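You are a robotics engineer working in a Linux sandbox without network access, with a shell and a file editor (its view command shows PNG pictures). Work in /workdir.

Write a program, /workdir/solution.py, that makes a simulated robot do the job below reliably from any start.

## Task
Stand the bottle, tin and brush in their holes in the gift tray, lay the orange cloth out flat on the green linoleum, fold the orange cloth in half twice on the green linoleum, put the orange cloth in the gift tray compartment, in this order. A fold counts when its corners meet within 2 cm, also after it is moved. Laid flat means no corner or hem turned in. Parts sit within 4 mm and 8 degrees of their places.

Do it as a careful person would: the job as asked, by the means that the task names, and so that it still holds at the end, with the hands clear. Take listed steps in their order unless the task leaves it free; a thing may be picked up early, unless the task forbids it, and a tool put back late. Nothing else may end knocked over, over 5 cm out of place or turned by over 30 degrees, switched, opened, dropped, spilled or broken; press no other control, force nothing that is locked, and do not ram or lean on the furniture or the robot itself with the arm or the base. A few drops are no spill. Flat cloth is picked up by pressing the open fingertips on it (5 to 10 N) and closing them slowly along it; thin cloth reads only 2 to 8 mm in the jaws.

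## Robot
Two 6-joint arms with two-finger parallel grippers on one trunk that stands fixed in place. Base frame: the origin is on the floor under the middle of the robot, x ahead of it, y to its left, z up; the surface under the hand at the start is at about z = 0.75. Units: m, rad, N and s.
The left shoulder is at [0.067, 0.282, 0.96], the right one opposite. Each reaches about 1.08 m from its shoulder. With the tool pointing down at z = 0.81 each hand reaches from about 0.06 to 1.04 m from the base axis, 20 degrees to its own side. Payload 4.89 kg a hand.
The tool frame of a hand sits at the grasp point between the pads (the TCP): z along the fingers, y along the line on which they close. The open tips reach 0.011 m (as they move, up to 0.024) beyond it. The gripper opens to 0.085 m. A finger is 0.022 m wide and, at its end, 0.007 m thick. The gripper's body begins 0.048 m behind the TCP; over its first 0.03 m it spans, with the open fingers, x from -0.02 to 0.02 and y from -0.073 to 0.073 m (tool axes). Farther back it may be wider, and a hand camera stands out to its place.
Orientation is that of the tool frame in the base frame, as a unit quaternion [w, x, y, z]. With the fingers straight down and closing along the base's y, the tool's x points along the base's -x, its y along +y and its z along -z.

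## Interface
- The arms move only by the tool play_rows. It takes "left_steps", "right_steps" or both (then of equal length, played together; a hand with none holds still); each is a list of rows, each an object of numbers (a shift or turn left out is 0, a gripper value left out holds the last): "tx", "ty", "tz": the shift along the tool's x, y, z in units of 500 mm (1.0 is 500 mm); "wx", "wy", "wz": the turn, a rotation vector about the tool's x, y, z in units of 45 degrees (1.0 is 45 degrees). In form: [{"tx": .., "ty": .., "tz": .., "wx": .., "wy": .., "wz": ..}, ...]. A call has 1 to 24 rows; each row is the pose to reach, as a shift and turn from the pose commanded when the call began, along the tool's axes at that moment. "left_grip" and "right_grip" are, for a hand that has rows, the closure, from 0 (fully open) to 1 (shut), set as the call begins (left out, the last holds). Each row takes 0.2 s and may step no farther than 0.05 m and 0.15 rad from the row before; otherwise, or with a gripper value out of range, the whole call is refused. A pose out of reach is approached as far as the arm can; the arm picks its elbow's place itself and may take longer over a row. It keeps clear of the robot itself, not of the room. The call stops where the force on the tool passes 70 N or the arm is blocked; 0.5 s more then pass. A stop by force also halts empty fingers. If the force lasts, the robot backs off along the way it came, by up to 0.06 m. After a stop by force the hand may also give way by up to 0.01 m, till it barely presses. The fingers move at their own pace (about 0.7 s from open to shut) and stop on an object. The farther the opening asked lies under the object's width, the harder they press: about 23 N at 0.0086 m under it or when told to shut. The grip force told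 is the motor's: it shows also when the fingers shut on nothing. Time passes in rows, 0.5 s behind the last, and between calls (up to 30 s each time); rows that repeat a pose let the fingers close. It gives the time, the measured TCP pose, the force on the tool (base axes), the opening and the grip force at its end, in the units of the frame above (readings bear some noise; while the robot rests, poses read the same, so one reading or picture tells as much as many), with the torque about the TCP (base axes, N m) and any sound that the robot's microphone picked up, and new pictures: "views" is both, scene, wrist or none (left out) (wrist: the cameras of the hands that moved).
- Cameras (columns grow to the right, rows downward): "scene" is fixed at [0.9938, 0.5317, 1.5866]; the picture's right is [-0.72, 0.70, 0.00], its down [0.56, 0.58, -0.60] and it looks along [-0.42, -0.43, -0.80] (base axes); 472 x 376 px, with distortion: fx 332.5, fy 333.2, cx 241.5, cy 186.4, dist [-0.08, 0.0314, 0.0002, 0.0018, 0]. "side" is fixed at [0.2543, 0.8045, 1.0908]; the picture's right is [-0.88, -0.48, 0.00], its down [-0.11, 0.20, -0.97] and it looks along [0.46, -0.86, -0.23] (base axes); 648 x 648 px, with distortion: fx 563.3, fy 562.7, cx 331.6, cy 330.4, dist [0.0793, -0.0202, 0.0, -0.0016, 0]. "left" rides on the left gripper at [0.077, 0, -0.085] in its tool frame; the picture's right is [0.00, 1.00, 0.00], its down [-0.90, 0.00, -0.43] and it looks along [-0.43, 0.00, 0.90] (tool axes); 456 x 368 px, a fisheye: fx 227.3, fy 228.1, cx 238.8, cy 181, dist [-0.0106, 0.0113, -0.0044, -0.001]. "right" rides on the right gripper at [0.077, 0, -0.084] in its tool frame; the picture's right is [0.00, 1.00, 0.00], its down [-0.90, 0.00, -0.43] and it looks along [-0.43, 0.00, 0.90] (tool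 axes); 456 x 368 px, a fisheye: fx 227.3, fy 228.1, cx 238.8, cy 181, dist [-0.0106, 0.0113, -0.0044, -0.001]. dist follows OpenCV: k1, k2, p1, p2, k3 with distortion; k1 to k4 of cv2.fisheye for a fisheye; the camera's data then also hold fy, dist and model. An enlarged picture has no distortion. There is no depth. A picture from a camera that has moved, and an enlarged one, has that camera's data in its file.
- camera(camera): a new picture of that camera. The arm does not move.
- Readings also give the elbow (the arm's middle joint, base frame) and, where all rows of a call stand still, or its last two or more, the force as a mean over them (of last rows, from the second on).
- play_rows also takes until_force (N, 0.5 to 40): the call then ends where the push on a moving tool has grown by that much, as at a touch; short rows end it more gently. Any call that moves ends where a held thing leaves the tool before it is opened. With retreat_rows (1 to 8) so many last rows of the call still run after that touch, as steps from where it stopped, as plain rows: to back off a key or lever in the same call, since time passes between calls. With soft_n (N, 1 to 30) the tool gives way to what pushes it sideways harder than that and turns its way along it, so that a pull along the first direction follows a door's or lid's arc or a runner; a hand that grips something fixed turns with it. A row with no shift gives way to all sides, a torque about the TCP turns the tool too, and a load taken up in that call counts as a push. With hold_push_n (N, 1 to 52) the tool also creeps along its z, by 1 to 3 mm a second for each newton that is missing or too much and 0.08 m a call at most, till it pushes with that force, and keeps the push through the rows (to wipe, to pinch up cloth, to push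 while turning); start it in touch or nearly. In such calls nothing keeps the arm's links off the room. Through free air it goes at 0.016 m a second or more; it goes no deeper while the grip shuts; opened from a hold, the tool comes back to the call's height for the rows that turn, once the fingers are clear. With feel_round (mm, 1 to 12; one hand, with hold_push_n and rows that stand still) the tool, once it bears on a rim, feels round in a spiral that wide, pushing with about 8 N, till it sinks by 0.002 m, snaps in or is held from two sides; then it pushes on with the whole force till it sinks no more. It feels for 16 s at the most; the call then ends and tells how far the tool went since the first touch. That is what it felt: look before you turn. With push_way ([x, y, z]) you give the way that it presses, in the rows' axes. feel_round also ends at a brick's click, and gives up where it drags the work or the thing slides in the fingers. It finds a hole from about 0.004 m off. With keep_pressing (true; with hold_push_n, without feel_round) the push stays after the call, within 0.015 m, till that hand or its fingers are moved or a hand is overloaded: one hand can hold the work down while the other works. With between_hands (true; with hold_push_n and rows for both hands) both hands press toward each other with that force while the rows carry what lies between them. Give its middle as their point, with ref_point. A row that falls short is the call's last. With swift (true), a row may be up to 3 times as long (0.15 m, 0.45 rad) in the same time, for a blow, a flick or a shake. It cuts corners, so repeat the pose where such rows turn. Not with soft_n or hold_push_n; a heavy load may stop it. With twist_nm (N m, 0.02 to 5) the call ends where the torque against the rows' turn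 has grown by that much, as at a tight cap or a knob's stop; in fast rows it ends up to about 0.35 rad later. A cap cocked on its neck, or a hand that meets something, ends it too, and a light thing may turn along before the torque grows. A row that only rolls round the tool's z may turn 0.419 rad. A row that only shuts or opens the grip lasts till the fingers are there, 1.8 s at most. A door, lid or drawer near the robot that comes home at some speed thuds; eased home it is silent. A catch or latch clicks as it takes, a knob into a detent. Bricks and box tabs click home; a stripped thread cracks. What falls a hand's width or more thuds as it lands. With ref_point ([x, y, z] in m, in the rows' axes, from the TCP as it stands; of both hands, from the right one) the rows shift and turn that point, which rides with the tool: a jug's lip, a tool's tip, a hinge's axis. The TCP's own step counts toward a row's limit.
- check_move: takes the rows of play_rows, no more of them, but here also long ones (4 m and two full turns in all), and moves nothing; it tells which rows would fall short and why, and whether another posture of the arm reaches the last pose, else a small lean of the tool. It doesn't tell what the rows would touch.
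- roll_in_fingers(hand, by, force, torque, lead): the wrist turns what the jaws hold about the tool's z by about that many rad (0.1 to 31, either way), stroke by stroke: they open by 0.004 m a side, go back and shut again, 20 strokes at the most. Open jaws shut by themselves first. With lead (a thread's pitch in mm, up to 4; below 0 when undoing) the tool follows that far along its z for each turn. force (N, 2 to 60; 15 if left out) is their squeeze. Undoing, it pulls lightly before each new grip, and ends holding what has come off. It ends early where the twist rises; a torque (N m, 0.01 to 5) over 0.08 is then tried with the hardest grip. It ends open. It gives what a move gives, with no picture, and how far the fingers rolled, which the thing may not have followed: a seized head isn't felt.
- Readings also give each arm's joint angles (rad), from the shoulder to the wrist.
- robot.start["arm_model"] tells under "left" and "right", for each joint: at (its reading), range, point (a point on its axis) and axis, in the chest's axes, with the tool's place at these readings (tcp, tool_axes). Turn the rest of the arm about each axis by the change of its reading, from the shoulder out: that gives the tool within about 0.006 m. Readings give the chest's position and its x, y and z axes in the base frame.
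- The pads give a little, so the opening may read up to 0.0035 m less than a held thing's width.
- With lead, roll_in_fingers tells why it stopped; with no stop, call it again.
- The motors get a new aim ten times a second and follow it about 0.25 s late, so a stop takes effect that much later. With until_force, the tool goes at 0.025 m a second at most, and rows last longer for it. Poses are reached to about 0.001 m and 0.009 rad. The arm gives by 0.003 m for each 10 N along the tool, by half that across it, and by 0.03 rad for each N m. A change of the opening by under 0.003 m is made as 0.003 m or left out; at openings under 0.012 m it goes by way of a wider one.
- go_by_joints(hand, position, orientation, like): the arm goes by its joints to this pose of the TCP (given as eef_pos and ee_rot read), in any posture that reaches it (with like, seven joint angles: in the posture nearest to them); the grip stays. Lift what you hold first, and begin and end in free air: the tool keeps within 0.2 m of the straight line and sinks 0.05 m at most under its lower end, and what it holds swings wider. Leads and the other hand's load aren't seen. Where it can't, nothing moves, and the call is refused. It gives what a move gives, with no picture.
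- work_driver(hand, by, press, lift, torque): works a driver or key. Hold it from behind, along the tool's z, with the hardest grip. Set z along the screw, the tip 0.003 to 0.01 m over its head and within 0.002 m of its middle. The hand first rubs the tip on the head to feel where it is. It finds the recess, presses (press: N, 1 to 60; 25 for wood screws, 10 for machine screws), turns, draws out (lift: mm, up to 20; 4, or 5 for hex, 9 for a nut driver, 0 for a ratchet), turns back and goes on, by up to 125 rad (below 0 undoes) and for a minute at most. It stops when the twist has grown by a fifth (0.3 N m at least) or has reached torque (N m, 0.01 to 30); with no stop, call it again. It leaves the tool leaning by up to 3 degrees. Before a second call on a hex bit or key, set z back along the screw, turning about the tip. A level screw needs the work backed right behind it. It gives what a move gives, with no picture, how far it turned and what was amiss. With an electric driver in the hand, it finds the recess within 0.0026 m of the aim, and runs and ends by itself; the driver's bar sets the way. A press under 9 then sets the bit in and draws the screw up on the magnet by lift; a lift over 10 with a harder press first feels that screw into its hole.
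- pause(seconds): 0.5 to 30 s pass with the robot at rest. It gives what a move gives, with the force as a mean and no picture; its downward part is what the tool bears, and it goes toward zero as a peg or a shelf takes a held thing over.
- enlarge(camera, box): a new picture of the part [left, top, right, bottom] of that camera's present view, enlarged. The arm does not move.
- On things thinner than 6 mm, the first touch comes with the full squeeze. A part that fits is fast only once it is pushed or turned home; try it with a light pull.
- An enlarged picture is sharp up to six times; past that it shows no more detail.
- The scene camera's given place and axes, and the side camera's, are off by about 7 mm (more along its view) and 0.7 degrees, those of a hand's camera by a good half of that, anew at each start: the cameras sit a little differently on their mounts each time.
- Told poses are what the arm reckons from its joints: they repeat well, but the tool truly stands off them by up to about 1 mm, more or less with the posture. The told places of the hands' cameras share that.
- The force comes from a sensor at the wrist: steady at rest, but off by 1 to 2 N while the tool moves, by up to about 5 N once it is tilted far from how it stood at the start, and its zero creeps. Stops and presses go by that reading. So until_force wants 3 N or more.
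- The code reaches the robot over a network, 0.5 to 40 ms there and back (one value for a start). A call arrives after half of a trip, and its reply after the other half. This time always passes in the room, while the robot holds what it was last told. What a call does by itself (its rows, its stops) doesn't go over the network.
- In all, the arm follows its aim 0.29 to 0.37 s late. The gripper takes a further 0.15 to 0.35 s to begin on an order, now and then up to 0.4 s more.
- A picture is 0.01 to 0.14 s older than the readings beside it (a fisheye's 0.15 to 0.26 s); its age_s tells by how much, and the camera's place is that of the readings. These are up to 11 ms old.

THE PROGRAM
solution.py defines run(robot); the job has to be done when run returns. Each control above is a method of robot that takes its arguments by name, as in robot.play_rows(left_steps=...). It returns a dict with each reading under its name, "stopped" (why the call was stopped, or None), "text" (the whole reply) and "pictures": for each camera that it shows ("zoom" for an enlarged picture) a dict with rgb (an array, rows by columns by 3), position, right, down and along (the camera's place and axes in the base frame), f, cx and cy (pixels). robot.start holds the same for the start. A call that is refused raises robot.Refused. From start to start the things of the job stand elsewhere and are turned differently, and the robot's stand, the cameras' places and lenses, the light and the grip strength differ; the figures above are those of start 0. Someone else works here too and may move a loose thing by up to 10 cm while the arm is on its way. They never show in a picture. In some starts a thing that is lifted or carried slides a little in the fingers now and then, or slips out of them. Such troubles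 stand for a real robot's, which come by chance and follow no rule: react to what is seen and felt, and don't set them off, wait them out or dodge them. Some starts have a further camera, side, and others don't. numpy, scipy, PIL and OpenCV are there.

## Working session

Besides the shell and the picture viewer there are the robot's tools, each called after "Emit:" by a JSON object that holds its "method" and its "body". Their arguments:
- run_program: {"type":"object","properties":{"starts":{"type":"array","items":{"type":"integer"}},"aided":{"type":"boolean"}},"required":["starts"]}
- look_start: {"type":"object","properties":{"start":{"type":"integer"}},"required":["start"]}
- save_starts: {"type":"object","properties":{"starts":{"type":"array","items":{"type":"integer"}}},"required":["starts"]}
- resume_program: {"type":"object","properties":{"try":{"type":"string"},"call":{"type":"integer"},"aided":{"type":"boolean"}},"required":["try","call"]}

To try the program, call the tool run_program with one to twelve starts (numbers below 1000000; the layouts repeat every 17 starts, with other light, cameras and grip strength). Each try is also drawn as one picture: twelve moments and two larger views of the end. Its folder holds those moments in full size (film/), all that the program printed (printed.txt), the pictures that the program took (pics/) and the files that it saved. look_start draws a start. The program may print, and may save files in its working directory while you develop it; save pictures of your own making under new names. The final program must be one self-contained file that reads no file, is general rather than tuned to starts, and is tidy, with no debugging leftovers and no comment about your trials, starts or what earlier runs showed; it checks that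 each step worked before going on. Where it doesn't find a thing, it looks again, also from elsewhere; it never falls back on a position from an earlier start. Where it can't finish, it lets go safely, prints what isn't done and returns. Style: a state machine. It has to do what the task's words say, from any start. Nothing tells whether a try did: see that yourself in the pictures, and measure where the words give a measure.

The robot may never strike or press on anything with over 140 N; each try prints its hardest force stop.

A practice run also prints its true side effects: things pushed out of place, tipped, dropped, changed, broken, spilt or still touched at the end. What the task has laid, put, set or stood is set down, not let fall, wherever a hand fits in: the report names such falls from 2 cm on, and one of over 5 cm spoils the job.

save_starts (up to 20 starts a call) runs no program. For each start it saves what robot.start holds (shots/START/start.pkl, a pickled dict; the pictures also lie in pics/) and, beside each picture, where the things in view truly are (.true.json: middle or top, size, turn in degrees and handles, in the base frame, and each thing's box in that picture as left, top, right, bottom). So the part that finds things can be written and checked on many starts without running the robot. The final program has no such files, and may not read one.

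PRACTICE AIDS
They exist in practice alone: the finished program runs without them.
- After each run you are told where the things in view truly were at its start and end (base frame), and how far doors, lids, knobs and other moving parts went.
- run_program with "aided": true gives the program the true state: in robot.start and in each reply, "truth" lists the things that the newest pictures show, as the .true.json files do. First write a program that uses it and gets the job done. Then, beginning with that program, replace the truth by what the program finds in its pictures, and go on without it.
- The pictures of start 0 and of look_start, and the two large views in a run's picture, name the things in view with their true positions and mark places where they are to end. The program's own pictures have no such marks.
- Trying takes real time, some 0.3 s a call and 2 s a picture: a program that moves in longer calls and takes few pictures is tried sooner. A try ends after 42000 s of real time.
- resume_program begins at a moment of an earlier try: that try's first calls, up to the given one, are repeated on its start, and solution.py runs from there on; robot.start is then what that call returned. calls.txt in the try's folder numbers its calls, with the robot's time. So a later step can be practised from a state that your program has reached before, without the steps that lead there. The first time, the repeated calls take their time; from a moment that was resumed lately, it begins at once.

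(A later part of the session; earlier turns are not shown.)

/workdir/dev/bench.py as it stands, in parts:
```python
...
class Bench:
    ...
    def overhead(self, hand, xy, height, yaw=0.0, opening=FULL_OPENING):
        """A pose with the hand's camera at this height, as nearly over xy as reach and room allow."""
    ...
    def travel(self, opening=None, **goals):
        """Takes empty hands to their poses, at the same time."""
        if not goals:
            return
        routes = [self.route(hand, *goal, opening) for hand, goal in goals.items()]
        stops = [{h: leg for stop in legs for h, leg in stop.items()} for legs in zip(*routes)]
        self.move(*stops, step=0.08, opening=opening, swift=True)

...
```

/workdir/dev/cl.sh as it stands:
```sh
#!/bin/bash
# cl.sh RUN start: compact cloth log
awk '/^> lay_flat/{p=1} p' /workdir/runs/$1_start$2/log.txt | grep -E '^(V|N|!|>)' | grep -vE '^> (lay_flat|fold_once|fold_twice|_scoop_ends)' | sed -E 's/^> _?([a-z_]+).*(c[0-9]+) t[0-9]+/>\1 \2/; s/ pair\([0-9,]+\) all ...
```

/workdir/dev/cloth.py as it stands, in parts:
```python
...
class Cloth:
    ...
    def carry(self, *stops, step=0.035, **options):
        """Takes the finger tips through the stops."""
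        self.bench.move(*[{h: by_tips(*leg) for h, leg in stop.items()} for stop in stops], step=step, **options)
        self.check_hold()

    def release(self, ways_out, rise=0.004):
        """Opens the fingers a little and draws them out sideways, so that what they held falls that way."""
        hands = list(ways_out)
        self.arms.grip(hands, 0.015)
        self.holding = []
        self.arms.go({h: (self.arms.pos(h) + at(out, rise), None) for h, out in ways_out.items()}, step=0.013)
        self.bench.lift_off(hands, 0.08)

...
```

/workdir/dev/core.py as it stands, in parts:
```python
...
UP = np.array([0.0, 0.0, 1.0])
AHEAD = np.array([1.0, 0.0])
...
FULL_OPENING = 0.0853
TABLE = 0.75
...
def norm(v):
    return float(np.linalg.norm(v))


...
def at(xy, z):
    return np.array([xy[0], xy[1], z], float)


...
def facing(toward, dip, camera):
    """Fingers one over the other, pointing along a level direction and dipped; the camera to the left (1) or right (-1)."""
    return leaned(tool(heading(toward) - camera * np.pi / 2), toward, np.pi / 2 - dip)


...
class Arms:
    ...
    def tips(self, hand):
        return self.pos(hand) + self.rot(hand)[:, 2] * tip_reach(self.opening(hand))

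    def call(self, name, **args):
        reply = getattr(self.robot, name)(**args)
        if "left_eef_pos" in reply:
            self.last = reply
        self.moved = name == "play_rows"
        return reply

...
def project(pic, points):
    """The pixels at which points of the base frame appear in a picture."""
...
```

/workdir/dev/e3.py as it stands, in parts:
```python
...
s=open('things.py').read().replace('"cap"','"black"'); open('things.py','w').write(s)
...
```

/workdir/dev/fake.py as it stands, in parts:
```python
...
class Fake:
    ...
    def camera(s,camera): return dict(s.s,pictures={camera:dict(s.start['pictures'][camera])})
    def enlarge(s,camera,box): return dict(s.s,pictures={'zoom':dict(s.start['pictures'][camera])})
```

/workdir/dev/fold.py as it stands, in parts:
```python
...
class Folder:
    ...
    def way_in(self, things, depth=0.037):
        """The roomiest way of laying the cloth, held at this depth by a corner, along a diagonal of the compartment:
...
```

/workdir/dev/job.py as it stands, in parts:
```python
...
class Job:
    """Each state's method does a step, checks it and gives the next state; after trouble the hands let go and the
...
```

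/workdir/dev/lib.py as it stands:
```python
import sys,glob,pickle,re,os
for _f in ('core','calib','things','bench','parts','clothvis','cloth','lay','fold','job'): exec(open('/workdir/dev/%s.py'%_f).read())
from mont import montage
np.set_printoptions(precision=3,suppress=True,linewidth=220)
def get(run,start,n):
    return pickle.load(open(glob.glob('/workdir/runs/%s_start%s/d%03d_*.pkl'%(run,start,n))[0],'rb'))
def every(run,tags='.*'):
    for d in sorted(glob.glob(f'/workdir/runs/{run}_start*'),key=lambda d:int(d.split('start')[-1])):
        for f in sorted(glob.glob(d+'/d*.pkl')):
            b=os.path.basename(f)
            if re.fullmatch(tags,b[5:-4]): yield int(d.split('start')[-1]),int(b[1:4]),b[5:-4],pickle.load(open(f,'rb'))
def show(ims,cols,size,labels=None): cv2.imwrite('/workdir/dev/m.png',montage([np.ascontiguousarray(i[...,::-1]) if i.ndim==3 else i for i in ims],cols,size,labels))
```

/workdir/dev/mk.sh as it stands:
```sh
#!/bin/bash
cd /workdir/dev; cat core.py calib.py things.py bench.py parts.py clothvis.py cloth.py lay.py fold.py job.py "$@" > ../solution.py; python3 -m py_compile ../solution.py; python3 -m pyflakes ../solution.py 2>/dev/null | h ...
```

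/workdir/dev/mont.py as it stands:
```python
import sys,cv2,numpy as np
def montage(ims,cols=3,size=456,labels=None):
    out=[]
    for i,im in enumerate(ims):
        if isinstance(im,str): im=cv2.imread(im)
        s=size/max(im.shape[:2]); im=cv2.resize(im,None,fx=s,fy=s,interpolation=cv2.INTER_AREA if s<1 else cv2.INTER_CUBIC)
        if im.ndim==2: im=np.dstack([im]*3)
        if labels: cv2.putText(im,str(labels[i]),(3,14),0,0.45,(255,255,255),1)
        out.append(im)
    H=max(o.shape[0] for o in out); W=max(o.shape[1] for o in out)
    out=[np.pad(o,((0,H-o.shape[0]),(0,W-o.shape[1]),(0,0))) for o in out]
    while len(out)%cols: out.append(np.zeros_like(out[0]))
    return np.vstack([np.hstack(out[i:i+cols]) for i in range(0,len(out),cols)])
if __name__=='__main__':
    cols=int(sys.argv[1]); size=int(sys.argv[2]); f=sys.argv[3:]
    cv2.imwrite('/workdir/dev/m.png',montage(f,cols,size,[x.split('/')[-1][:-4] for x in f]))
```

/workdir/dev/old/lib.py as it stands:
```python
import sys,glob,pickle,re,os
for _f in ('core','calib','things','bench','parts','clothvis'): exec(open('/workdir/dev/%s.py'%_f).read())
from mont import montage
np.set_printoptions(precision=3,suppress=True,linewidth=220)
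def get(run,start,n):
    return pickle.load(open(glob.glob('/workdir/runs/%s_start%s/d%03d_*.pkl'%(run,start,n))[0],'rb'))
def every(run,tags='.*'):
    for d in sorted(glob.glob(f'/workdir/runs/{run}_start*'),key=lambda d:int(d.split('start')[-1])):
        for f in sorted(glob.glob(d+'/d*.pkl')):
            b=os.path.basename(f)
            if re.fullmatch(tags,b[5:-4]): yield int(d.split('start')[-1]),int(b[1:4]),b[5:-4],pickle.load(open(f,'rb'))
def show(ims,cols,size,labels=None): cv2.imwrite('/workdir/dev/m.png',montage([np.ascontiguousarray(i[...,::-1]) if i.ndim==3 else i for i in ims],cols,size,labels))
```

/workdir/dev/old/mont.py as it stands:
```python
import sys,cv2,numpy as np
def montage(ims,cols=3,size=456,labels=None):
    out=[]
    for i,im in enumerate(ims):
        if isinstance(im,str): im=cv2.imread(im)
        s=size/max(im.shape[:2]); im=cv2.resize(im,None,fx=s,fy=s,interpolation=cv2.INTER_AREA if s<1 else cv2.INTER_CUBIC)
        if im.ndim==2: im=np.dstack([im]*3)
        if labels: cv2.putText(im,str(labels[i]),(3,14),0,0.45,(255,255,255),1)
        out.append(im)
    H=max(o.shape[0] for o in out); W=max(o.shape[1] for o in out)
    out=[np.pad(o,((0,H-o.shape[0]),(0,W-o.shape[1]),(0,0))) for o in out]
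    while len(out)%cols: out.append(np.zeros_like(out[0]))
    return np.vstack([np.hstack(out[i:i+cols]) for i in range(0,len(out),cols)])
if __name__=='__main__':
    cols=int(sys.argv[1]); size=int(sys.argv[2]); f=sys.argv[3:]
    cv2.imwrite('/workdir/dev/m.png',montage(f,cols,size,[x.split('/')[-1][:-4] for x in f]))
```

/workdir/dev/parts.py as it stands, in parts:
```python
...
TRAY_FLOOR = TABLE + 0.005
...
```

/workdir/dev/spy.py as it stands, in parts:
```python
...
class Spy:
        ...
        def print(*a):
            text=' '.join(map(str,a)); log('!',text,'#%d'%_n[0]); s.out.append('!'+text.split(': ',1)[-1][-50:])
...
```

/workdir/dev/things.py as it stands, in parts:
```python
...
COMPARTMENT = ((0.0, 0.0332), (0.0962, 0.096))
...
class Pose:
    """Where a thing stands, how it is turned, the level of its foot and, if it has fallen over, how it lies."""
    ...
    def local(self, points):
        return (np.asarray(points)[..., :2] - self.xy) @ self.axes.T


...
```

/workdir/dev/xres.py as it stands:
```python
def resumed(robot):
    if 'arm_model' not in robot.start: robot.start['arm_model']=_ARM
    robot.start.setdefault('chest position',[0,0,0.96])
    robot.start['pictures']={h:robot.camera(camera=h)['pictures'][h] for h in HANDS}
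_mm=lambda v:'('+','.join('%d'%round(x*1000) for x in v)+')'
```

View /workdir/dev/m.png

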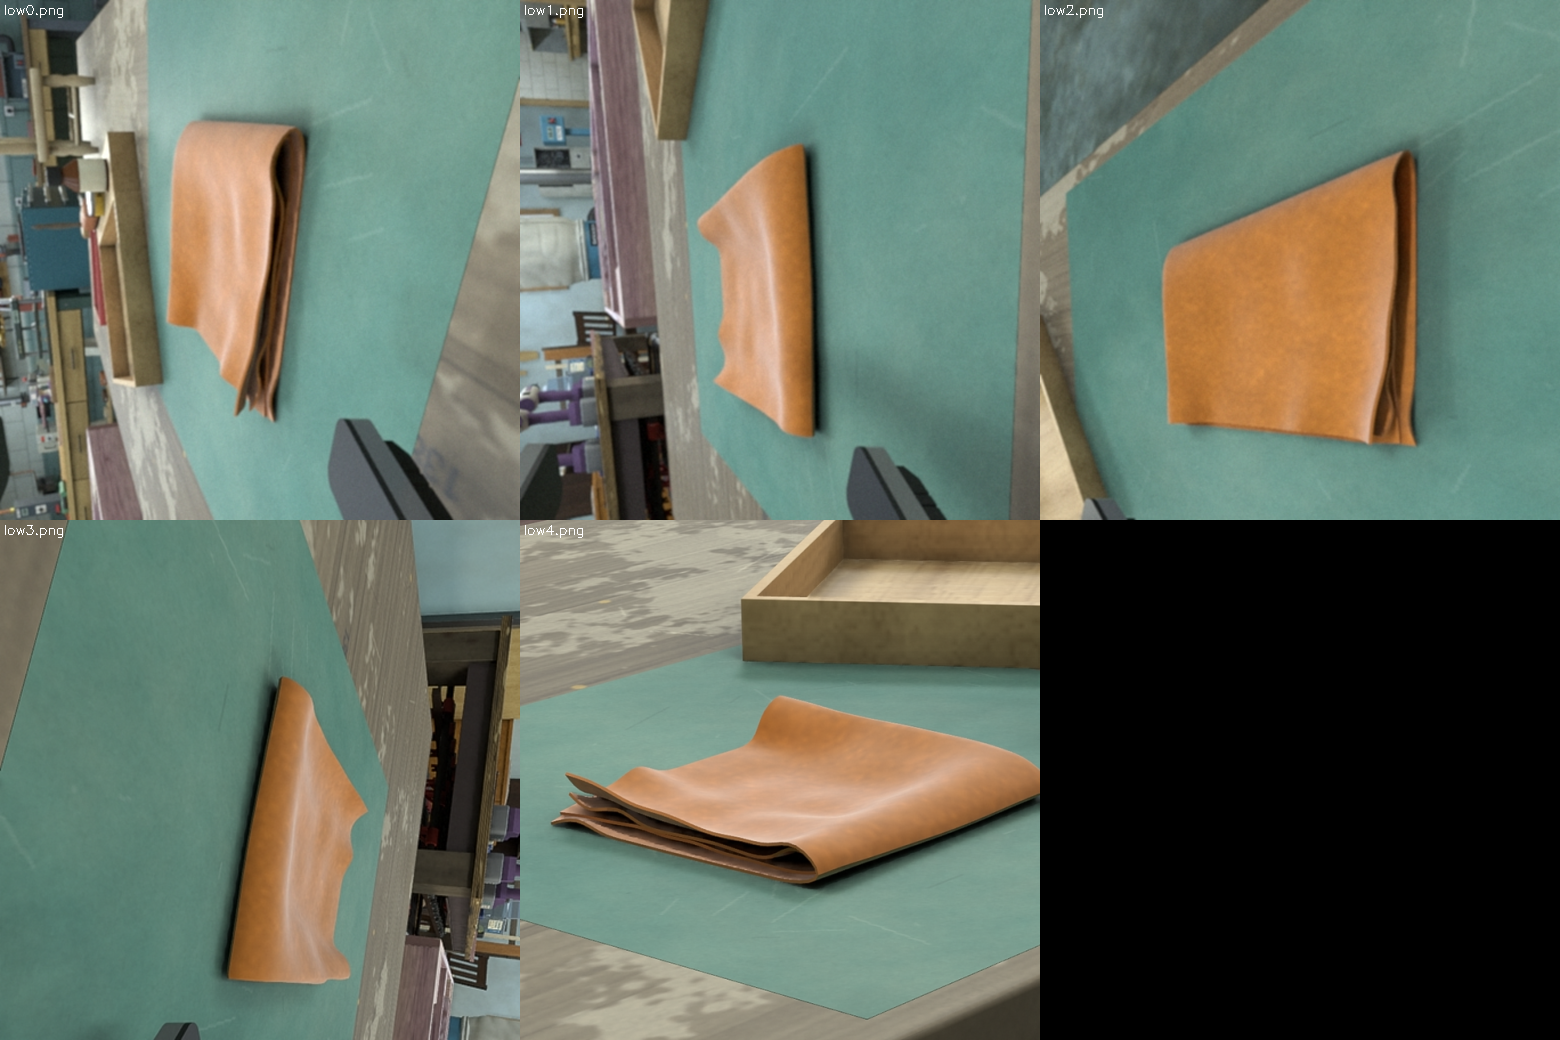

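```bash
cd /workdir/dev; export PYTHONPATH=$PYTHONPATH:/workdir/dev:/workdir; for s in 66 67 71; do grep -E '^> (scoop_corner|lay_in)' ../runs/028_start$s/log.txt; done; grep -A10 '^> scoop_corner' ../runs/028_start66/log.txt | cut -c1-140; cat > xstow.py <<'E'
from PIL import Image
_N={'tray':'oak gift tray','bottle':'oil bottle','tin':'beeswax tin','brush':'wax brush'}
class Lab:
    def __init__(s,robot):
        resumed(robot); s.J=J=Job(robot); s.A=J.bench.arms; s.B=B=J.bench; s.TR={}; s.robot=robot
        for cam in('scene','right','left'):
            for t in s.A.call('camera',camera=cam)['truth']: s.TR[t['name']]=t
        t=s.TR['green linoleum']; B.lino=np.array(t.get('top',t.get('centre'))[:2]); B.edge=B.lino[0]-0.209
        for k,n in _N.items():
            t=s.TR[n]; B.things[k]=Pose(t['centre'],np.radians(t['yaw']),TABLE if k=='tray' else t['foot_top_z'][0])
        B.things['chair']=Pose(B.lino+(-0.07,-0.66),-np.pi/2)
    def see(s,tag,cam='scene'):
        for t in s.A.call('camera',camera=cam)['truth']: s.TR[t['name']]=t
        c=np.array(s.TR['orange cloth']['own_corners']); d=np.linalg.norm(c[:,None]-c,axis=2); h=np.linalg.norm((c[:,None]-c)[...,:2],axis=2)
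        print(tag,'z',_mm(c[:,2]-.75),'all',_mm((d.max(),h.max())),'top',round((s.TR['orange cloth']['top_z']-.75)*1000),_mm(s.B.things['tray'].local(c.mean(0))-COMPARTMENT[0])); return c
    def shot(s,name,xy,z=.77,half=60):
        cam='side' if s.side else 'scene'
        p=s.robot.camera(camera=cam)['pictures'][cam]; uv=project(p,at(xy,z))
        Image.fromarray(s.robot.enlarge(camera=cam,box=[int(v) for v in(*(uv-half),*(uv+half))])['pictures']['zoom']['rgb']).save(name+'.png')
    side=True
def stow(L,hang,land,short):
    F,A,C=L.J.folder,L.A,L.J.cloth; C.holding=['right']
    _,inward,rot,path=F.way_in(L.B.things)
    start,level=A.tips('right'),facing(AHEAD,hang,1)
    legs=((start+UP*0.02,A.rot('right')),(start+(0.05,0,0.11),facing(AHEAD,max(hang,.35),1)),(at(start+(0.12,0,0),path[0][2]),level))
    C.carry(*[dict(right=leg) for leg in legs],step=0.03,rest=5); L.shot('hang',A.tips('right'),A.tips('right')[2]-.06,110)
    C.carry(dict(right=(path[0],rot)),step=0.03,rest=3)
    path[-1]=at(path[-1][:2]+inward*short,TRAY_FLOOR+land)
    C.carry(*[dict(right=(p,rot)) for p in path[1:]],step=0.025); L.shot('land',A.tips('right'))
    C.release(dict(right=-0.039*inward),0.016 if land<.02 else 0.006)
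    L.B.travel(FULL_OPENING,right=L.B.overhead('right',L.B.things['tray'].xy,1.0)); c=L.see('end','right'); L.shot('end',c.mean(0),half=40)
def run(robot):
    L=Lab(robot); stow(L,*VARIANT)
E
echo 'VARIANT=(0.0,0.016,0)' > xv.py; ./mk.sh xres.py xstow.py xv.py
```

```text
> scoop_corner #70 c261 t414
> lay_in #71 c267 t437
> scoop_corner #98 c384 t609
> lay_in #99 c390 t618
> scoop_corner #69 c265 t387
> lay_in #70 c271 t397
> scoop_corner #70 c261 t414
    c262 429.6 8 {'left_grip': 0.0, 'right_grip': 0.0, 'swift': True} l [0.589 0.438 1.04 ] F[-0.2 -0.2 -0.1] w85.1 r [0.541 0.071 0.85 ] F[
    c263 432.8 8 {} r [0.586 0.069 0.778] F[-1.  -1.2  0.7] w85.1  
    c264 434.1 3 {'right_grip': 0.41} r [0.583 0.068 0.765] F[-0.3 -1.5  0.8] w50.3  
    c265 435.4 3 {'right_grip': 0.77} r [0.578 0.069 0.756] F[ 0.  -0.7  1.1] w20.3  
    c266 436.7 3 {'right_grip': 1.0} r [0.579 0.069 0.753] F[ 1.7 -1.4  9.9] w4.0  
> lay_in #71 c267 t437
    c268 442.2 24 {} r [ 1.031 -0.172  0.946] F[ 0.6 -0.8 -0.5] w4.0  
    c269 443.3 2 {} r [ 1.028 -0.176  0.956] F[ 0.5 -1.  -0.7] w4.0  
    c270 447.3 12 {} r [ 0.852 -0.132  0.769] F[ 1.  -1.4  0.8] w4.0  
    c271 449.5 1 {'right_grip': 0.82} r [ 0.853 -0.132  0.77 ] F[ 0.6 -1.1 -0.4] w15.2  
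```

Emit:
{"method": "resume_program", "body": {"try": "028_start66", "call": 267, "aided": true}}

```text
start 66: the program ran to its end; ended at 454 s after 19 calls; force stops 0; side effects: none; picture: runs/031_start66/film.png
truly, at the start (base frame, m): oak gift tray middle [0.887, -0.164, 0.765], turned -60.0 degrees; oil bottle middle [0.66, -0.454, 0.794], turned -52.0 degrees; beeswax tin middle [0.635, -0.208, 0.765], turned -97.0 degrees; wax brush middle [0.614, -0.313, 0.77], turned -85.0 degrees; orange cloth middle [0.774, 0.293, 0.765], its own corners [[0.708, 0.229, 0.751], [0.761, 0.281, 0.751], [0.811, 0.406, 0.751], [0.807, 0.226, 0.751]], 27% lying open; green linoleum top [0.79, 0.02, 0.75], turned -90.0 degrees; gift tray compartment top [0.915, -0.147, 0.755], turned -60.0 degrees; walnut finial middle [0.77, -0.58, 0.993], turned -90.0 degrees; chair spindle middle [0.77, -0.61, 0.904], turned -90.0 degrees; crest rail middle [0.77, -0.64, 0.968], turned -90.0 degrees; chair spindle middle [0.77, -0.64, 0.904], turned -90.0 degrees; doll chair middle [0.72, -0.64, 0.871], turned -90.0 degrees
truly, at the end (base frame, m): oak gift tray middle [0.876, -0.162, 0.765], turned -59.0 degrees; oil bottle middle [0.753, -0.155, 0.802], turned -49.0 degrees; beeswax tin middle [0.786, -0.208, 0.783], turned -129.0 degrees; wax brush middle [0.825, -0.27, 0.782], turned -59.0 degrees; orange cloth middle [0.895, -0.142, 0.76], its own corners [[0.8, -0.123, 0.757], [0.814, -0.122, 0.775], [0.811, -0.123, 0.768], [0.805, -0.121, 0.761]], 27% lying open; green linoleum top [0.79, 0.02, 0.75], turned -90.0 degrees; gift tray compartment top [0.904, -0.145, 0.755], turned -59.0 degrees; scrap tray middle [0.96, -0.47, 0.765], turned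 -90.0 degrees; walnut finial middle [0.77, -0.58, 0.993], turned -90.0 degrees; chair spindle middle [0.77, -0.61, 0.904], turned -90.0 degrees; chair spindle middle [0.77, -0.64, 0.904], turned -90.0 degrees; crest rail middle [0.77, -0.64, 0.968], turned -90.0 degrees
end z (7,25,18,11) all (23,14) top 25 (-69,-71)
```

```bash
cd /workdir/dev; export PYTHONPATH=$PYTHONPATH:/workdir/dev:/workdir; python3 - <<'E'
from lib import *
fs=['/workdir/runs/031_start66/%s.png'%n for n in('hang','land','end')]
show([cv2.imread(f)[...,::-1] for f in fs],3,520,[os.path.basename(f) for f in fs])
E
./cl.sh 028 66 | cut -c1-230
```

```text
V #43 lo0.27 top44 z(1,1,1,1) a0.266 s(97,204,119,226) c(3,34,19,14) b33  >glide c88
V #44 lo0.28 top35 z(1,1,1,1) a0.264 s(106,193,113,221) c(5,42,17,15) b37  >lay_roughly c95 N l(764,127) f0.4 (36, 2) w2.1 N r(787,-53) f0.8 (36, 3) w2.5
V #47 lo0.87 top33 z(1,2,-11,12) a0.823 s(231,271,260,256) c(3,1,5,12) b22 hid
V #48 lo0.87 top33 z(1,2,-11,12) a0.829 s(239,271,264,254) c(9,1,5,13) b30  >glide c123
V #49 lo0.94 top19 z(1,2,2,17) a0.896 s(260,271,266,263) c(16,1,5,4) b12  >lay_by_hem c130 N l(874,159) f0.0 (34, 1) w2.5 r(860,-86) f0.0 (30, 0) w2.5
V #51 lo0.98 top15 z(10,15,1,1) a0.936 s(268,274,269,271) c(0,16,4,5) b11  >smooth c145
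V #52 lo0.99 top14 z(9,14,1,1) a0.946 s(270,274,270,274) c(1,16,4,3) b12  >lay_by_hem c157 N l(874,201) f0.0 (32, 2) w2.1 r(879,-35) f0.0 (30, 3) w2.5
V #54 lo0.98 top13 z(2,1,13,10) a0.945 s(271,273,269,272) c(18,2,4,1) b13  >smooth c172
V #55 lo0.99 top16 z(2,1,6,16) a0.963 s(273,275,273,276) c(5,0,3,1) b3  >fold c184 >glide c184
V #56 lo1.00 top14 z(2,1,5,14) a0.949 s(270,272,270,276) c(4,1,2,1) b3 
V #60 lo0.52 top10 z(1,1,7,4) a0.485 s(136,276,136,277) c(2,3,2,3) b2  >fold c207 >glide c207
V #61 lo0.51 top11 z(2,1,7,4) a0.485 s(275,136,275,136) c(3,2,3,1) b3  >glide c215
V #62 lo0.52 top10 z(2,0,6,4) a0.484 s(275,136,274,137) c(4,1,3,1) b3 
V #66 lo0.27 top23 z(1,19,12,4) pair(7,4) all(19,7) a0.249 s(137,138,137,141) c(3,1,2,2) b6  >stow c238 >glide c238
V #67 lo0.27 top22 z(1,19,12,4) pair(7,3) all(19,7) a0.249 s(137,142,137,140) c(1,1,4,3) b3  >glide c245 >slide c250 >scoop_corner c261 >lay_in c267 >tidy_up c273
V #72 lo0.27 top25 z(7,25,18,11) pair(8,5) all(23,14) a0.254 s(144,138,146,136) c(2,1,13,4) b11  >stands c276 >measure c276 >stands c279 >measure c279 >stands c282 >measure c282
```

View /workdir/dev/m.png

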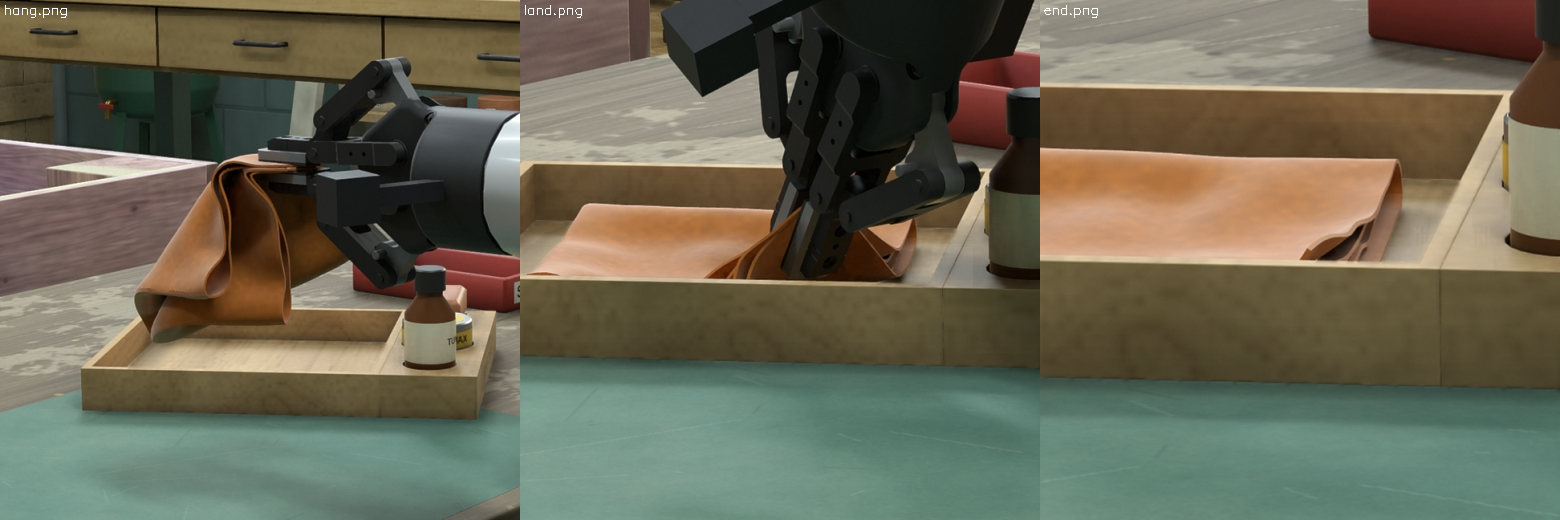

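```bash
cd /workdir/dev; for r in 026 028; do for d in ../runs/${r}_start*; do s=${d##*start}; awk -v s=$s '/^N/{x=""; for(i=1;i<=NF;i++) if($i~/^\([0-9]+,$/){d=substr($i,2)+0; x=x (d<45? substr($(i+1),1,1):"-")}; h=h" "x} /^> fold_once/{f=z} /^> fold_twice/{a=z} /^> stow/{b=z" "al} /^V/{z=$5; al=$7} END{print s, "nips" substr(h,length(h)>24?length(h)-23:1), "|", f, "|", a, "|", b, "|", z, al}' $d/log.txt; done; done
```

```text
51 nips10 - - - - 1 3 1 0 2 0 - | z(5,8,1,6) | z(9,3,1,6) | z(1,9,11,2) all(34,34) | z(1,9,3,1) all(225,225)
52 nips 10 23 3 - 1 0 - - - - - | z(8,7,12,12) | z(6,1,4,4) | z(1,5,3,1) all(24,24) | z(1,3,1,1) all(198,198)
53 nips - - 10 10 | z(15,14,2,5) | z(1,7,-2,7) |  | z(1,7,-2,7) all(275,275)
54 nips 3 2 - - 3 - 3 1 2 03 12 | z(1,14,14,11) | z(1,1,1,7) | z(8,9,1,2) all(31,30) | z(8,9,1,2) all(31,30)
55 nips 10 23 2 - 1 0 0 1 - 1 2 | z(1,13,11,7) | z(1,11,10,7) | z(1,4,2,3) all(24,24) | z(3,12,18,9) all(281,281)
56 nips 2 3 1 - - 0 3 12 03 |  |  |  | z(-85,7,19,33) all(348,347)
57 nips 3 0 - 0 - - - - 2 3 1 0 |  |  |  | z(1,10,9,2) all(346,346)
58 nips 10 10 0 - 3 - 3 - 0 2 - | z(3,12,1,1) | z(5,1,1,1) | z(7,9,8,1) all(34,34) | z(1,5,1,1) all(216,216)
59 nips 2 3 21 | z(3,9,1,1) | z(3,2,6,1) | z(1,1,7,11) all(17,16) | z(6,6,14,21) all(19,15)
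60 nips 2 3 10 23 | z(2,2,10,14) | z(1,3,1,1) | z(1,8,10,1) all(26,25) | z(7,15,22,8) all(24,23)
61 nips 2 3 | z(1,2,3,15) | z(1,2,1,2) | z(1,2,4,3) all(25,25) | z(6,8,8,7) all(23,23)
62 nips 2 3 | z(1,4,1,5) | z(1,1,1,7) | z(1,5,4,5) all(13,13) | z(6,12,10,10) all(11,10)
63 nips 2 3 1 - 23 10 | z(5,18,5,1) | z(10,3,1,2) | z(3,9,10,1) all(12,11) | z(11,16,18,6) all(16,10)
64 nips 2 - 10 23 10 23 10 |  |  |  | z(1,1,13,3) all(340,340)
65 nips 2 3 10 | z(10,14,1,11) | z(10,4,1,11) | z(6,11,15,5) all(12,8) | z(19,22,26,20) all(12,12)
66 nips 2 3 10 23 | z(2,1,6,16) | z(1,1,7,4) | z(1,19,12,4) all(19,7) | z(7,25,18,11) all(23,14)
67 nips 2 2 3 10 23 10 | z(3,14,1,1) | z(17,8,1,1) | z(9,12,15,1) all(14,6) | z(25,28,31,6) all(26,7)
68 nips 2 3 | z(1,7,1,4) | z(1,2,2,7) | z(1,8,7,7) all(13,11) | z(6,14,12,12) all(13,11)
69 nips 2 3 | z(1,9,3,15) | z(1,2,4,3) | z(1,5,4,3) all(9,9) | z(6,11,9,8) all(11,10)
70 nips 2 - 10 | z(12,14,1,6) | z(4,9,1,6) | z(3,9,12,3) all(11,8) | z(12,18,21,12) all(11,7)
71 nips 2 3 10 23 | z(4,1,5,16) | z(2,1,10,5) | z(1,17,13,5) all(18,13) | z(6,18,16,11) all(19,16)
72 nips 2 3 10 | z(11,1,1,6) | z(7,15,1,5) | z(3,5,10,1) all(10,5) | z(14,16,20,15) all(8,6)
73 nips 2 3 10 23 10 23 | z(1,4,9,17) | z(1,2,6,3) | z(1,15,12,3) all(15,6) | z(6,19,16,9) all(14,5)
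74 nips 2 3 10 | z(9,6,1,5) | z(5,7,1,4) | z(4,8,17,4) all(14,4) | z(12,15,24,10) all(16,9)
```

```bash
cd /workdir/dev; ./cl.sh 028 64 | cut -c1-210
```

```text
V #83 lo0.24 top62 z(4,1,1,13) a0.220 s(144,163,119,153) c(1,2,4,36) b49  >glide c180
V #84 lo0.24 top46 z(1,1,1,1) a0.239 s(169,172,146,159) c(2,3,12,64) b67  >lay_roughly c188 N l(779,167) f0.4 (36, 2) w1.9 N r(715,-9) f1.0 (51, 3) w9.3
V #87 lo0.93 top21 z(1,3,4,1) a0.902 s(247,270,274,258) c(3,0,4,5) b10 hid
V #88 lo0.93 top21 z(1,3,4,1) a0.894 s(247,270,271,258) c(4,1,4,4) b7  >glide c216
V #89 lo0.97 top11 z(1,3,3,6) a0.932 s(266,273,270,269) c(3,0,4,3) b4  >smooth c223
V #90 lo0.98 top8 z(1,3,4,7) a0.938 s(271,270,268,273) c(2,1,4,1) b3  >lay_by_hem c235 N l(827,204) f0.0 (31, 1) w2.8 r(814,-40) f0.0 (33, 0) w2.8
V #92 lo0.95 top17 z(17,14,1,1) a0.915 s(262,272,262,272) c(2,4,1,2) b7  >smooth c250
V #93 lo0.98 top13 z(6,13,1,1) a0.935 s(267,273,271,270) c(3,2,0,1) b6  >lay_by_hem c262 N l(841,237) f0.0 (33, 2) w2.8 r(842,-11) f0.0 (31, 3) w2.5
V #95 lo0.97 top15 z(1,1,14,14) a0.930 s(264,276,262,275) c(6,0,3,3) b6  >smooth c277
V #96 lo0.90 top14 z(1,1,12,14) a0.872 s(262,264,258,266) c(5,0,1,2) b6  >lay_by_hem c289 N l(823,208) f0.0 (33, 1) w2.8 r(820,-30) f0.0 (33, 0) w2.8
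V #98 lo0.92 top16 z(16,14,1,2) a0.897 s(260,270,258,271) c(1,4,4,1) b7  >lay_by_hem c304 N l(839,219) f0.0 (33, 2) w2.8 r(837,-26) f0.0 (32, 3) w2.5
V #100 lo0.95 top15 z(1,1,13,14) a0.912 s(259,273,260,274) c(1,1,2,2) b3  >smooth c319
V #101 lo0.58 top41 z(1,1,13,5) a0.517 s(180,238,225,203) c(49,8,1,11) b53 hid
V #102 lo0.58 top41 z(1,1,13,5) a0.546 s(175,236,238,215) c(57,15,8,7) b48  >glide c333
V #103 lo0.67 top37 z(1,1,13,3) a0.639 s(177,258,227,232) c(28,5,6,1) b28  >lay_by_hem c341 N l(794,217) f0.0 (31, 1) w2.5 r(828,-32) f0.0 (30, 0) w2.8 ! LIMIT lay_flat #104
```

```bash
cd /workdir/dev; export PYTHONPATH=$PYTHONPATH:/workdir/dev:/workdir; python3 - <<'E'
from lib import *
ns=(90,92,93,95,96,98,100,101)
show([get('028',64,n)['pic']['rgb'] for n in ns],4,400,[str(n) for n in ns])
E
sed -n '/^> _smooth #100/,/^V/p;/^> _smooth #95/,/^V/p' ../runs/028_start64/log.txt | cut -c1-190
```

```text
> _smooth #95 c277 t391
    c278 393.5 6 {'left_grip': 0.91, 'right_grip': 0.91, 'swift': True} l [0.618 0.2   0.81 ] F[-0.4 -0.4 -0.3] w8.1 r [0.795 0.007 0.809] F[-0.2  0.5  0.5] w7.1  
    c279 395.7 8 {} l [0.591 0.231 0.754] F[ 0.1 -0.1  0.2] w8.1 r [ 0.827 -0.022  0.754] F[-0.6  0.5 -0.1] w7.1  
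    c280 397.0 3 {'hold_push_n': 5} l [0.591 0.231 0.752] F[-1.1  0.1  6.5] w8.1 r [ 0.827 -0.022  0.752] F[-1.8 -0.3  7. ] w7.1  
    c281 398.6 5 {'hold_push_n': 5} l [0.585 0.236 0.752] F[ 1.9 -2.4  4.2] w8.1 r [ 0.831 -0.029  0.752] F[-1.2  2.4  5.5] w7.1  
    c282 399.6 2 {} l [0.584 0.237 0.81 ] F[ 0.5 -0.2 -0.4] w8.1 r [ 0.831 -0.03   0.809] F[0.3 0.7 0. ] w7.1  
    c283 401.8 6 {'left_grip': 0.91, 'right_grip': 0.91, 'swift': True} l [0.799 0.198 0.81 ] F[-0.9  0.2  0.3] w8.1 r [0.615 0.011 0.811] F[ 0.6  0.1 -0.4] w7.1  
    c284 404.0 8 {} l [0.827 0.228 0.754] F[-0.9 -1.4  0.5] w7.7 r [ 0.586 -0.019  0.755] F[ 1.3  0.8 -0.1] w6.8  
    c285 405.2 3 {'hold_push_n': 5} l [0.827 0.228 0.752] F[-1.4 -1.6  5.6] w7.7 r [ 0.587 -0.018  0.751] F[-0.2  0.   6.6] w7.1  
    c286 406.9 5 {'hold_push_n': 5} l [0.833 0.233 0.752] F[-2.8 -3.6  5.3] w8.7 r [ 0.58  -0.024  0.751] F[2.8 2.9 4.2] w7.7  
    c287 407.9 2 {} l [0.834 0.234 0.809] F[ 0.7  0.1 -0.3] w8.1 r [ 0.58  -0.025  0.809] F[0.2 0.1 0.2] w7.1  
> lay_flat #95 c287 t408
    c288 409.8 4 {'left_grip': 0.0, 'right_grip': 0.0, 'swift': True} l [0.708 0.103 1.034] F[-0.2 -0.2  0.2] w85.3 r [ 0.541 -0.23   1.038] F[-0.5 -0.2  0.3] w84.9  
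V #96 lo0.90 top14 z(1,1,12,14) pair(259,259) all(381,380) a0.872 s(262,264,258,266) c(5,0,1,2) b6 
> _smooth #100 c319 t460
    c320 462.3 6 {'left_grip': 0.91, 'right_grip': 0.91, 'swift': True} l [0.62  0.203 0.81 ] F[ 0.2 -0.7 -0.1] w7.1 r [0.796 0.018 0.807] F[ 0.4  0.1 -0.5] w7.1  
    c321 464.5 8 {} l [0.591 0.232 0.754] F[ 0.4 -1.1  0.3] w6.8 r [ 0.826 -0.011  0.755] F[-0.3  0.4 -0.4] w7.1  
    c322 465.8 3 {'hold_push_n': 5} l [0.591 0.232 0.752] F[-1.3  0.1  6.6] w6.8 r [ 0.826 -0.011  0.752] F[-0.9  0.1  5.2] w7.1  
    c323 467.4 5 {'hold_push_n': 5} l [0.584 0.238 0.752] F[ 1.7 -1.7  4.4] w6.8 r [ 0.831 -0.016  0.752] F[-2.2  2.1  5.2] w7.1  
    c324 468.4 2 {} l [0.584 0.239 0.809] F[ 0.2 -1.   0.1] w7.1 r [ 0.832 -0.017  0.809] F[ 0.4  0.  -0.6] w7.1  
    c325 470.5 6 {'left_grip': 0.91, 'right_grip': 0.91, 'swift': True} l [0.797 0.204 0.81 ] F[-0.1 -1.7 -0.1] w7.1 r [0.619 0.014 0.81 ] F[ 0.   0.5 -0.2] w7.1  
    c326 472.8 8 {} l [0.825 0.236 0.754] F[-1.6 -2.4  0.1] w6.8 r [ 0.591 -0.015  0.753] F[ 1.6  1.8 -0.4] w7.1  
    c327 474.0 3 {'hold_push_n': 5} l [0.825 0.236 0.752] F[-1.3 -0.8  7.1] w6.8 r [ 0.591 -0.015  0.751] F[1.  0.9 6.5] w7.1  
    c328 475.7 5 {'hold_push_n': 5} l [0.832 0.241 0.752] F[-3.9 -4.5  5. ] w8.1 r [ 0.586 -0.021  0.751] F[3.  2.9 5. ] w8.1  
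    c329 476.7 2 {} l [0.832 0.242 0.809] F[-2.6 -2.4  0.6] w7.7 r [ 0.585 -0.022  0.809] F[ 1.9  2.5 -0.6] w8.1  
> lay_flat #100 c329 t477
    c330 478.8 4 {'left_grip': 0.0, 'right_grip': 0.0, 'swift': True} l [0.71  0.11  1.034] F[ 0.6 -0.6 -0.1] w85.3 r [ 0.542 -0.231  1.039] F[ 0.2  1.1 -0.1] w84.9  
V #101 lo0.58 top41 z(1,1,13,5) pair(234,233) all(310,310) a0.517 s(180,238,225,203) c(49,8,1,11) b53 hid
```

View /workdir/dev/m.png

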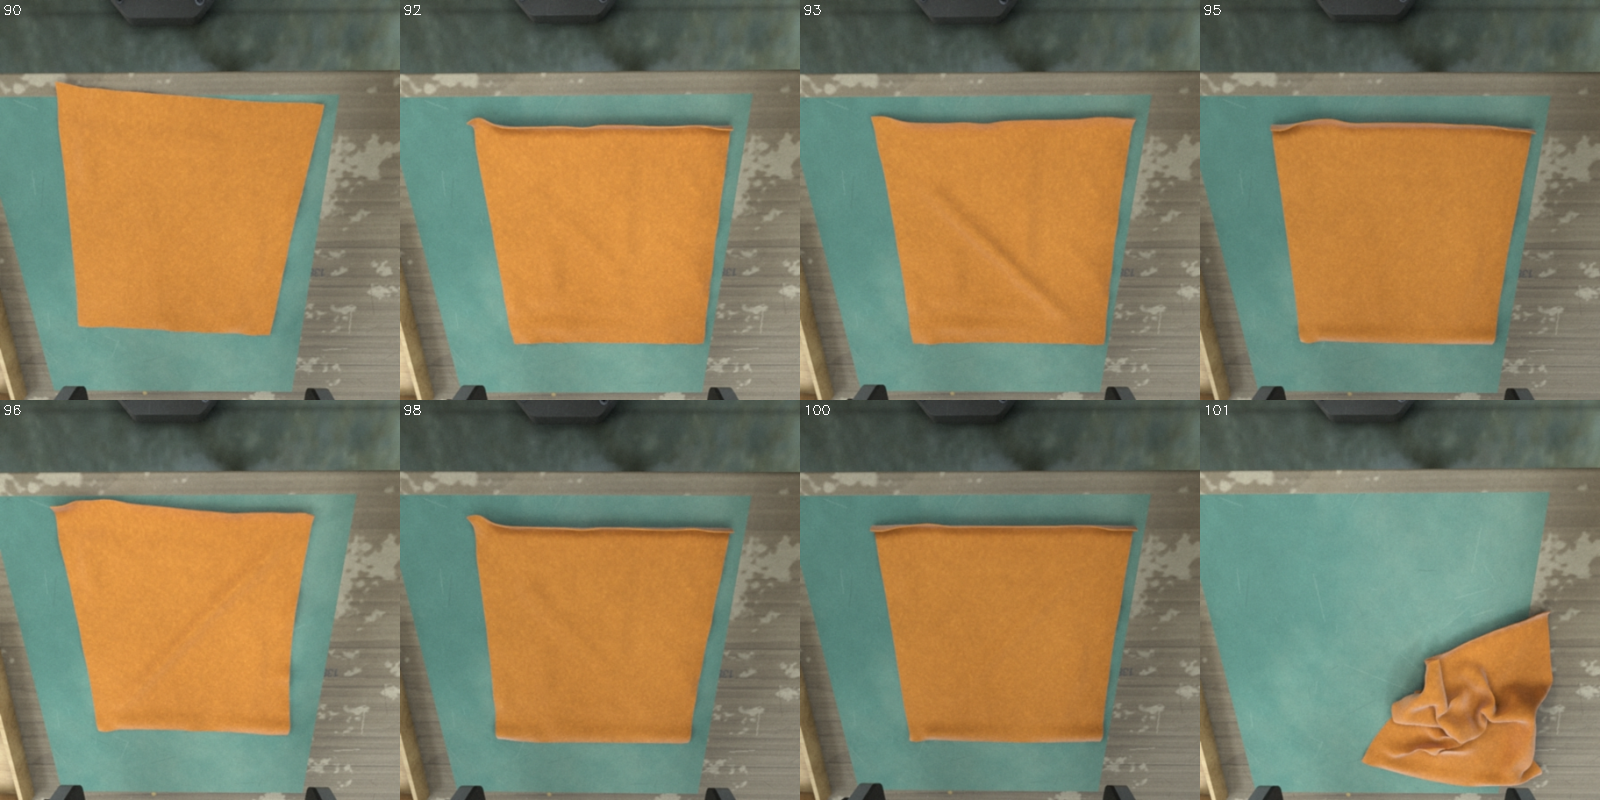

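```bash
cd /workdir/dev; export PYTHONPATH=$PYTHONPATH:/workdir/dev:/workdir; cat > t47.py <<'E'
from lib import *
R=[]
for run in('025','026','028'):
  for d in sorted(glob.glob(f'/workdir/runs/{run}_start*')):
    s=int(d.split('start')[-1]); state=''
    for l in open(d+'/log.txt'):
        if l.startswith('> '):
            w=l.split()[1]
            if w in('lay_flat','fold_once','fold_twice','stow','tidy_up'): state=w
            else: act=w
        m=re.match(r'V #(\d+) lo([\d.]+) top(\d+) z\((.*?)\).* a([\d.]+) s\((.*?)\) c\((.*?)\) b(\d+) (hid)?',l)
        if m and state=='lay_flat' and float(m[5])>.89 and not m[9]:
            n=int(m[1]); sd=eval(m[6]); c=eval(m[7])
            if max(c)>12 or int(m[8])>12: continue
            T={t['name']:t for t in get(run,s,n)['truth']}; k=np.array(T['orange cloth']['own_corners'])[:,:2]
            ts=np.linalg.norm(k-np.roll(k,1,0),axis=1)*1000; dg=[norm(k[0]-k[2]),norm(k[1]-k[3])]
            R.append((float(m[5]),run,s,n,act,m[2],m[4],min(sd),max(c),m[8],int(ts.min()),int(min(dg)*1000)))
for r in sorted(R): print('a%.3f %s/%d#%d %-13s lo%s z%-12s s%d c%d b%s true side %d diag %d'%r)
E
python3 t47.py
```

```text
a0.894 028/64#88 _lay_roughly  lo0.93 z1,3,4,1      s247 c4 b7 true side 250 diag 350
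a0.897 028/64#98 _lay_by_hem   lo0.92 z16,14,1,2    s258 c4 b7 true side 253 diag 373
a0.905 028/65#52 _lay_roughly  lo0.95 z1,2,1,7      s260 c5 b6 true side 255 diag 364
a0.906 028/67#71 glide         lo0.93 z3,1,6,11     s256 c5 b9 true side 242 diag 345
a0.911 026/62#82 glide         lo0.95 z1,5,1,11     s266 c9 b7 true side 254 diag 359
a0.912 026/62#81 _lay_roughly  lo0.96 z1,5,-2,10    s266 c9 b6 true side 254 diag 359
a0.912 028/64#100 _lay_by_hem   lo0.95 z1,1,13,14    s259 c2 b3 true side 256 diag 374
a0.915 028/64#92 _lay_by_hem   lo0.95 z17,14,1,1    s262 c4 b7 true side 258 diag 369
a0.917 028/65#53 glide         lo0.95 z1,2,4,1      s266 c8 b8 true side 258 diag 366
a0.929 028/69#48 glide         lo0.98 z1,11,2,16    s268 c11 b7 true side 257 diag 356
a0.930 028/64#95 _lay_by_hem   lo0.97 z1,1,14,14    s262 c6 b6 true side 256 diag 371
a0.931 028/67#79 _lay_by_hem   lo0.95 z7,14,1,1     s266 c8 b6 true side 255 diag 370
a0.931 028/72#47 _lay_by_hem   lo0.96 z15,1,1,9     s266 c6 b5 true side 260 diag 375
a0.932 026/56#80 _lay_by_hem   lo0.94 z13,6,1,1     s261 c6 b5 true side 253 diag 368
a0.932 028/64#89 glide         lo0.97 z1,3,3,6      s266 c4 b4 true side 262 diag 373
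a0.933 026/55#56 _lay_by_hem   lo0.97 z8,1,1,9      s266 c10 b7 true side 262 diag 365
a0.935 028/64#93 _smooth       lo0.98 z6,13,1,1     s267 c3 b6 true side 269 diag 379
a0.935 028/65#55 glide         lo0.98 z1,2,3,1      s268 c4 b3 true side 268 diag 383
a0.937 026/51#92 glide         lo0.96 z1,2,1,7      s269 c11 b11 true side 262 diag 371
a0.938 026/52#59 _lay_by_hem   lo0.96 z14,13,13,15  s265 c7 b7 true side 254 diag 363
a0.938 028/64#90 _smooth       lo0.98 z1,3,4,7      s268 c4 b3 true side 269 diag 376
a0.939 026/58#54 glide         lo0.96 z1,2,3,16     s269 c10 b7 true side 256 diag 362
a0.940 028/74#106 _lay_by_hem   lo0.95 z17,20,1,5    s266 c9 b6 true side 254 diag 362
a0.941 028/65#57 _lay_by_hem   lo0.98 z10,14,1,11   s269 c6 b5 true side 262 diag 376
a0.943 026/58#58 _lay_by_hem   lo0.97 z10,13,1,1    s265 c8 b5 true side 260 diag 375
a0.943 028/70#63 _lay_by_hem   lo0.97 z12,14,1,6    s268 c7 b5 true side 263 diag 367
a0.944 028/67#81 glide         lo0.95 z3,14,1,1     s268 c7 b6 true side 258 diag 377
a0.945 026/52#52 _lay_by_hem   lo0.98 z1,1,1,1      s271 c5 b5 true side 267 diag 379
a0.946 026/54#91 _smooth       lo0.97 z1,14,14,11   s271 c3 b4 true side 264 diag 374
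a0.946 026/62#84 glide         lo0.99 z1,4,1,5      s270 c4 b3 true side 272 diag 383
a0.946 028/63#54 _smooth       lo0.99 z5,18,5,1     s271 c7 b5 true side 262 diag 374
a0.948 028/65#54 _smooth       lo0.99 z1,2,3,1      s272 c4 b3 true side 271 diag 385
a0.949 026/55#60 _smooth       lo0.99 z1,13,11,7    s271 c3 b4 true side 266 diag 381
a0.950 026/59#49 _lay_by_hem   lo0.98 z3,12,8,1     s271 c11 b7 true side 266 diag 374
a0.950 028/72#48 _smooth       lo0.99 z11,1,1,6     s271 c5 b4 true side 272 diag 383
a0.951 026/51#96 _lay_by_hem   lo0.98 z10,19,1,8    s271 c11 b8 true side 262 diag 365
a0.951 026/53#79 _lay_by_hem   lo0.96 z15,14,2,5    s267 c3 b5 true side 261 diag 375
a0.953 028/67#80 _smooth       lo0.99 z3,15,1,1     s271 c6 b5 true side 263 diag 382
a0.954 028/68#50 glide         lo0.99 z1,7,1,4      s271 c4 b2 true side 271 diag 382
a0.956 026/58#56 let_go        lo0.98 z5,2,4,16     s269 c8 b5 true side 258 diag 376
a0.958 026/52#60 _smooth       lo0.98 z8,7,12,12    s272 c2 b3 true side 268 diag 381
a0.959 028/69#49 _smooth       lo0.99 z1,9,3,15     s273 c6 b4 true side 269 diag 375
a0.961 026/51#97 _smooth       lo0.99 z5,8,1,6      s274 c2 b4 true side 274 diag 389
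a0.961 028/71#53 _smooth       lo1.00 z4,1,5,16     s273 c4 b3 true side 270 diag 385
a0.962 026/60#64 _smooth       lo1.00 z2,2,10,14    s272 c4 b4 true side 270 diag 380
a0.963 026/58#59 _smooth       lo0.99 z3,12,1,1     s272 c5 b4 true side 269 diag 382
a0.963 026/62#83 _smooth       lo1.00 z1,4,1,6      s273 c3 b2 true side 273 diag 386
a0.963 028/66#55 _smooth       lo0.99 z2,1,6,16     s273 c5 b3 true side 271 diag 385
a0.970 028/74#107 _smooth       lo0.99 z9,6,1,5      s276 c4 b4 true side 273 diag 387
a0.971 028/68#49 _smooth       lo1.00 z1,7,1,5      s275 c3 b2 true side 274 diag 387
a0.972 026/58#55 _smooth       lo1.00 z1,2,4,16     s276 c7 b5 true side 266 diag 379
a0.974 026/54#61 _smooth       lo1.00 z1,3,6,16     s275 c5 b4 true side 269 diag 383
a0.974 028/73#58 _smooth       lo1.00 z1,4,9,17     s274 c8 b5 true side 267 diag 378
a0.977 026/59#50 _smooth       lo1.00 z3,9,1,1      s274 c4 b3 true side 275 diag 388
a0.979 026/61#76 _smooth       lo1.00 z1,2,3,15     s276 c5 b4 true side 271 diag 381
```

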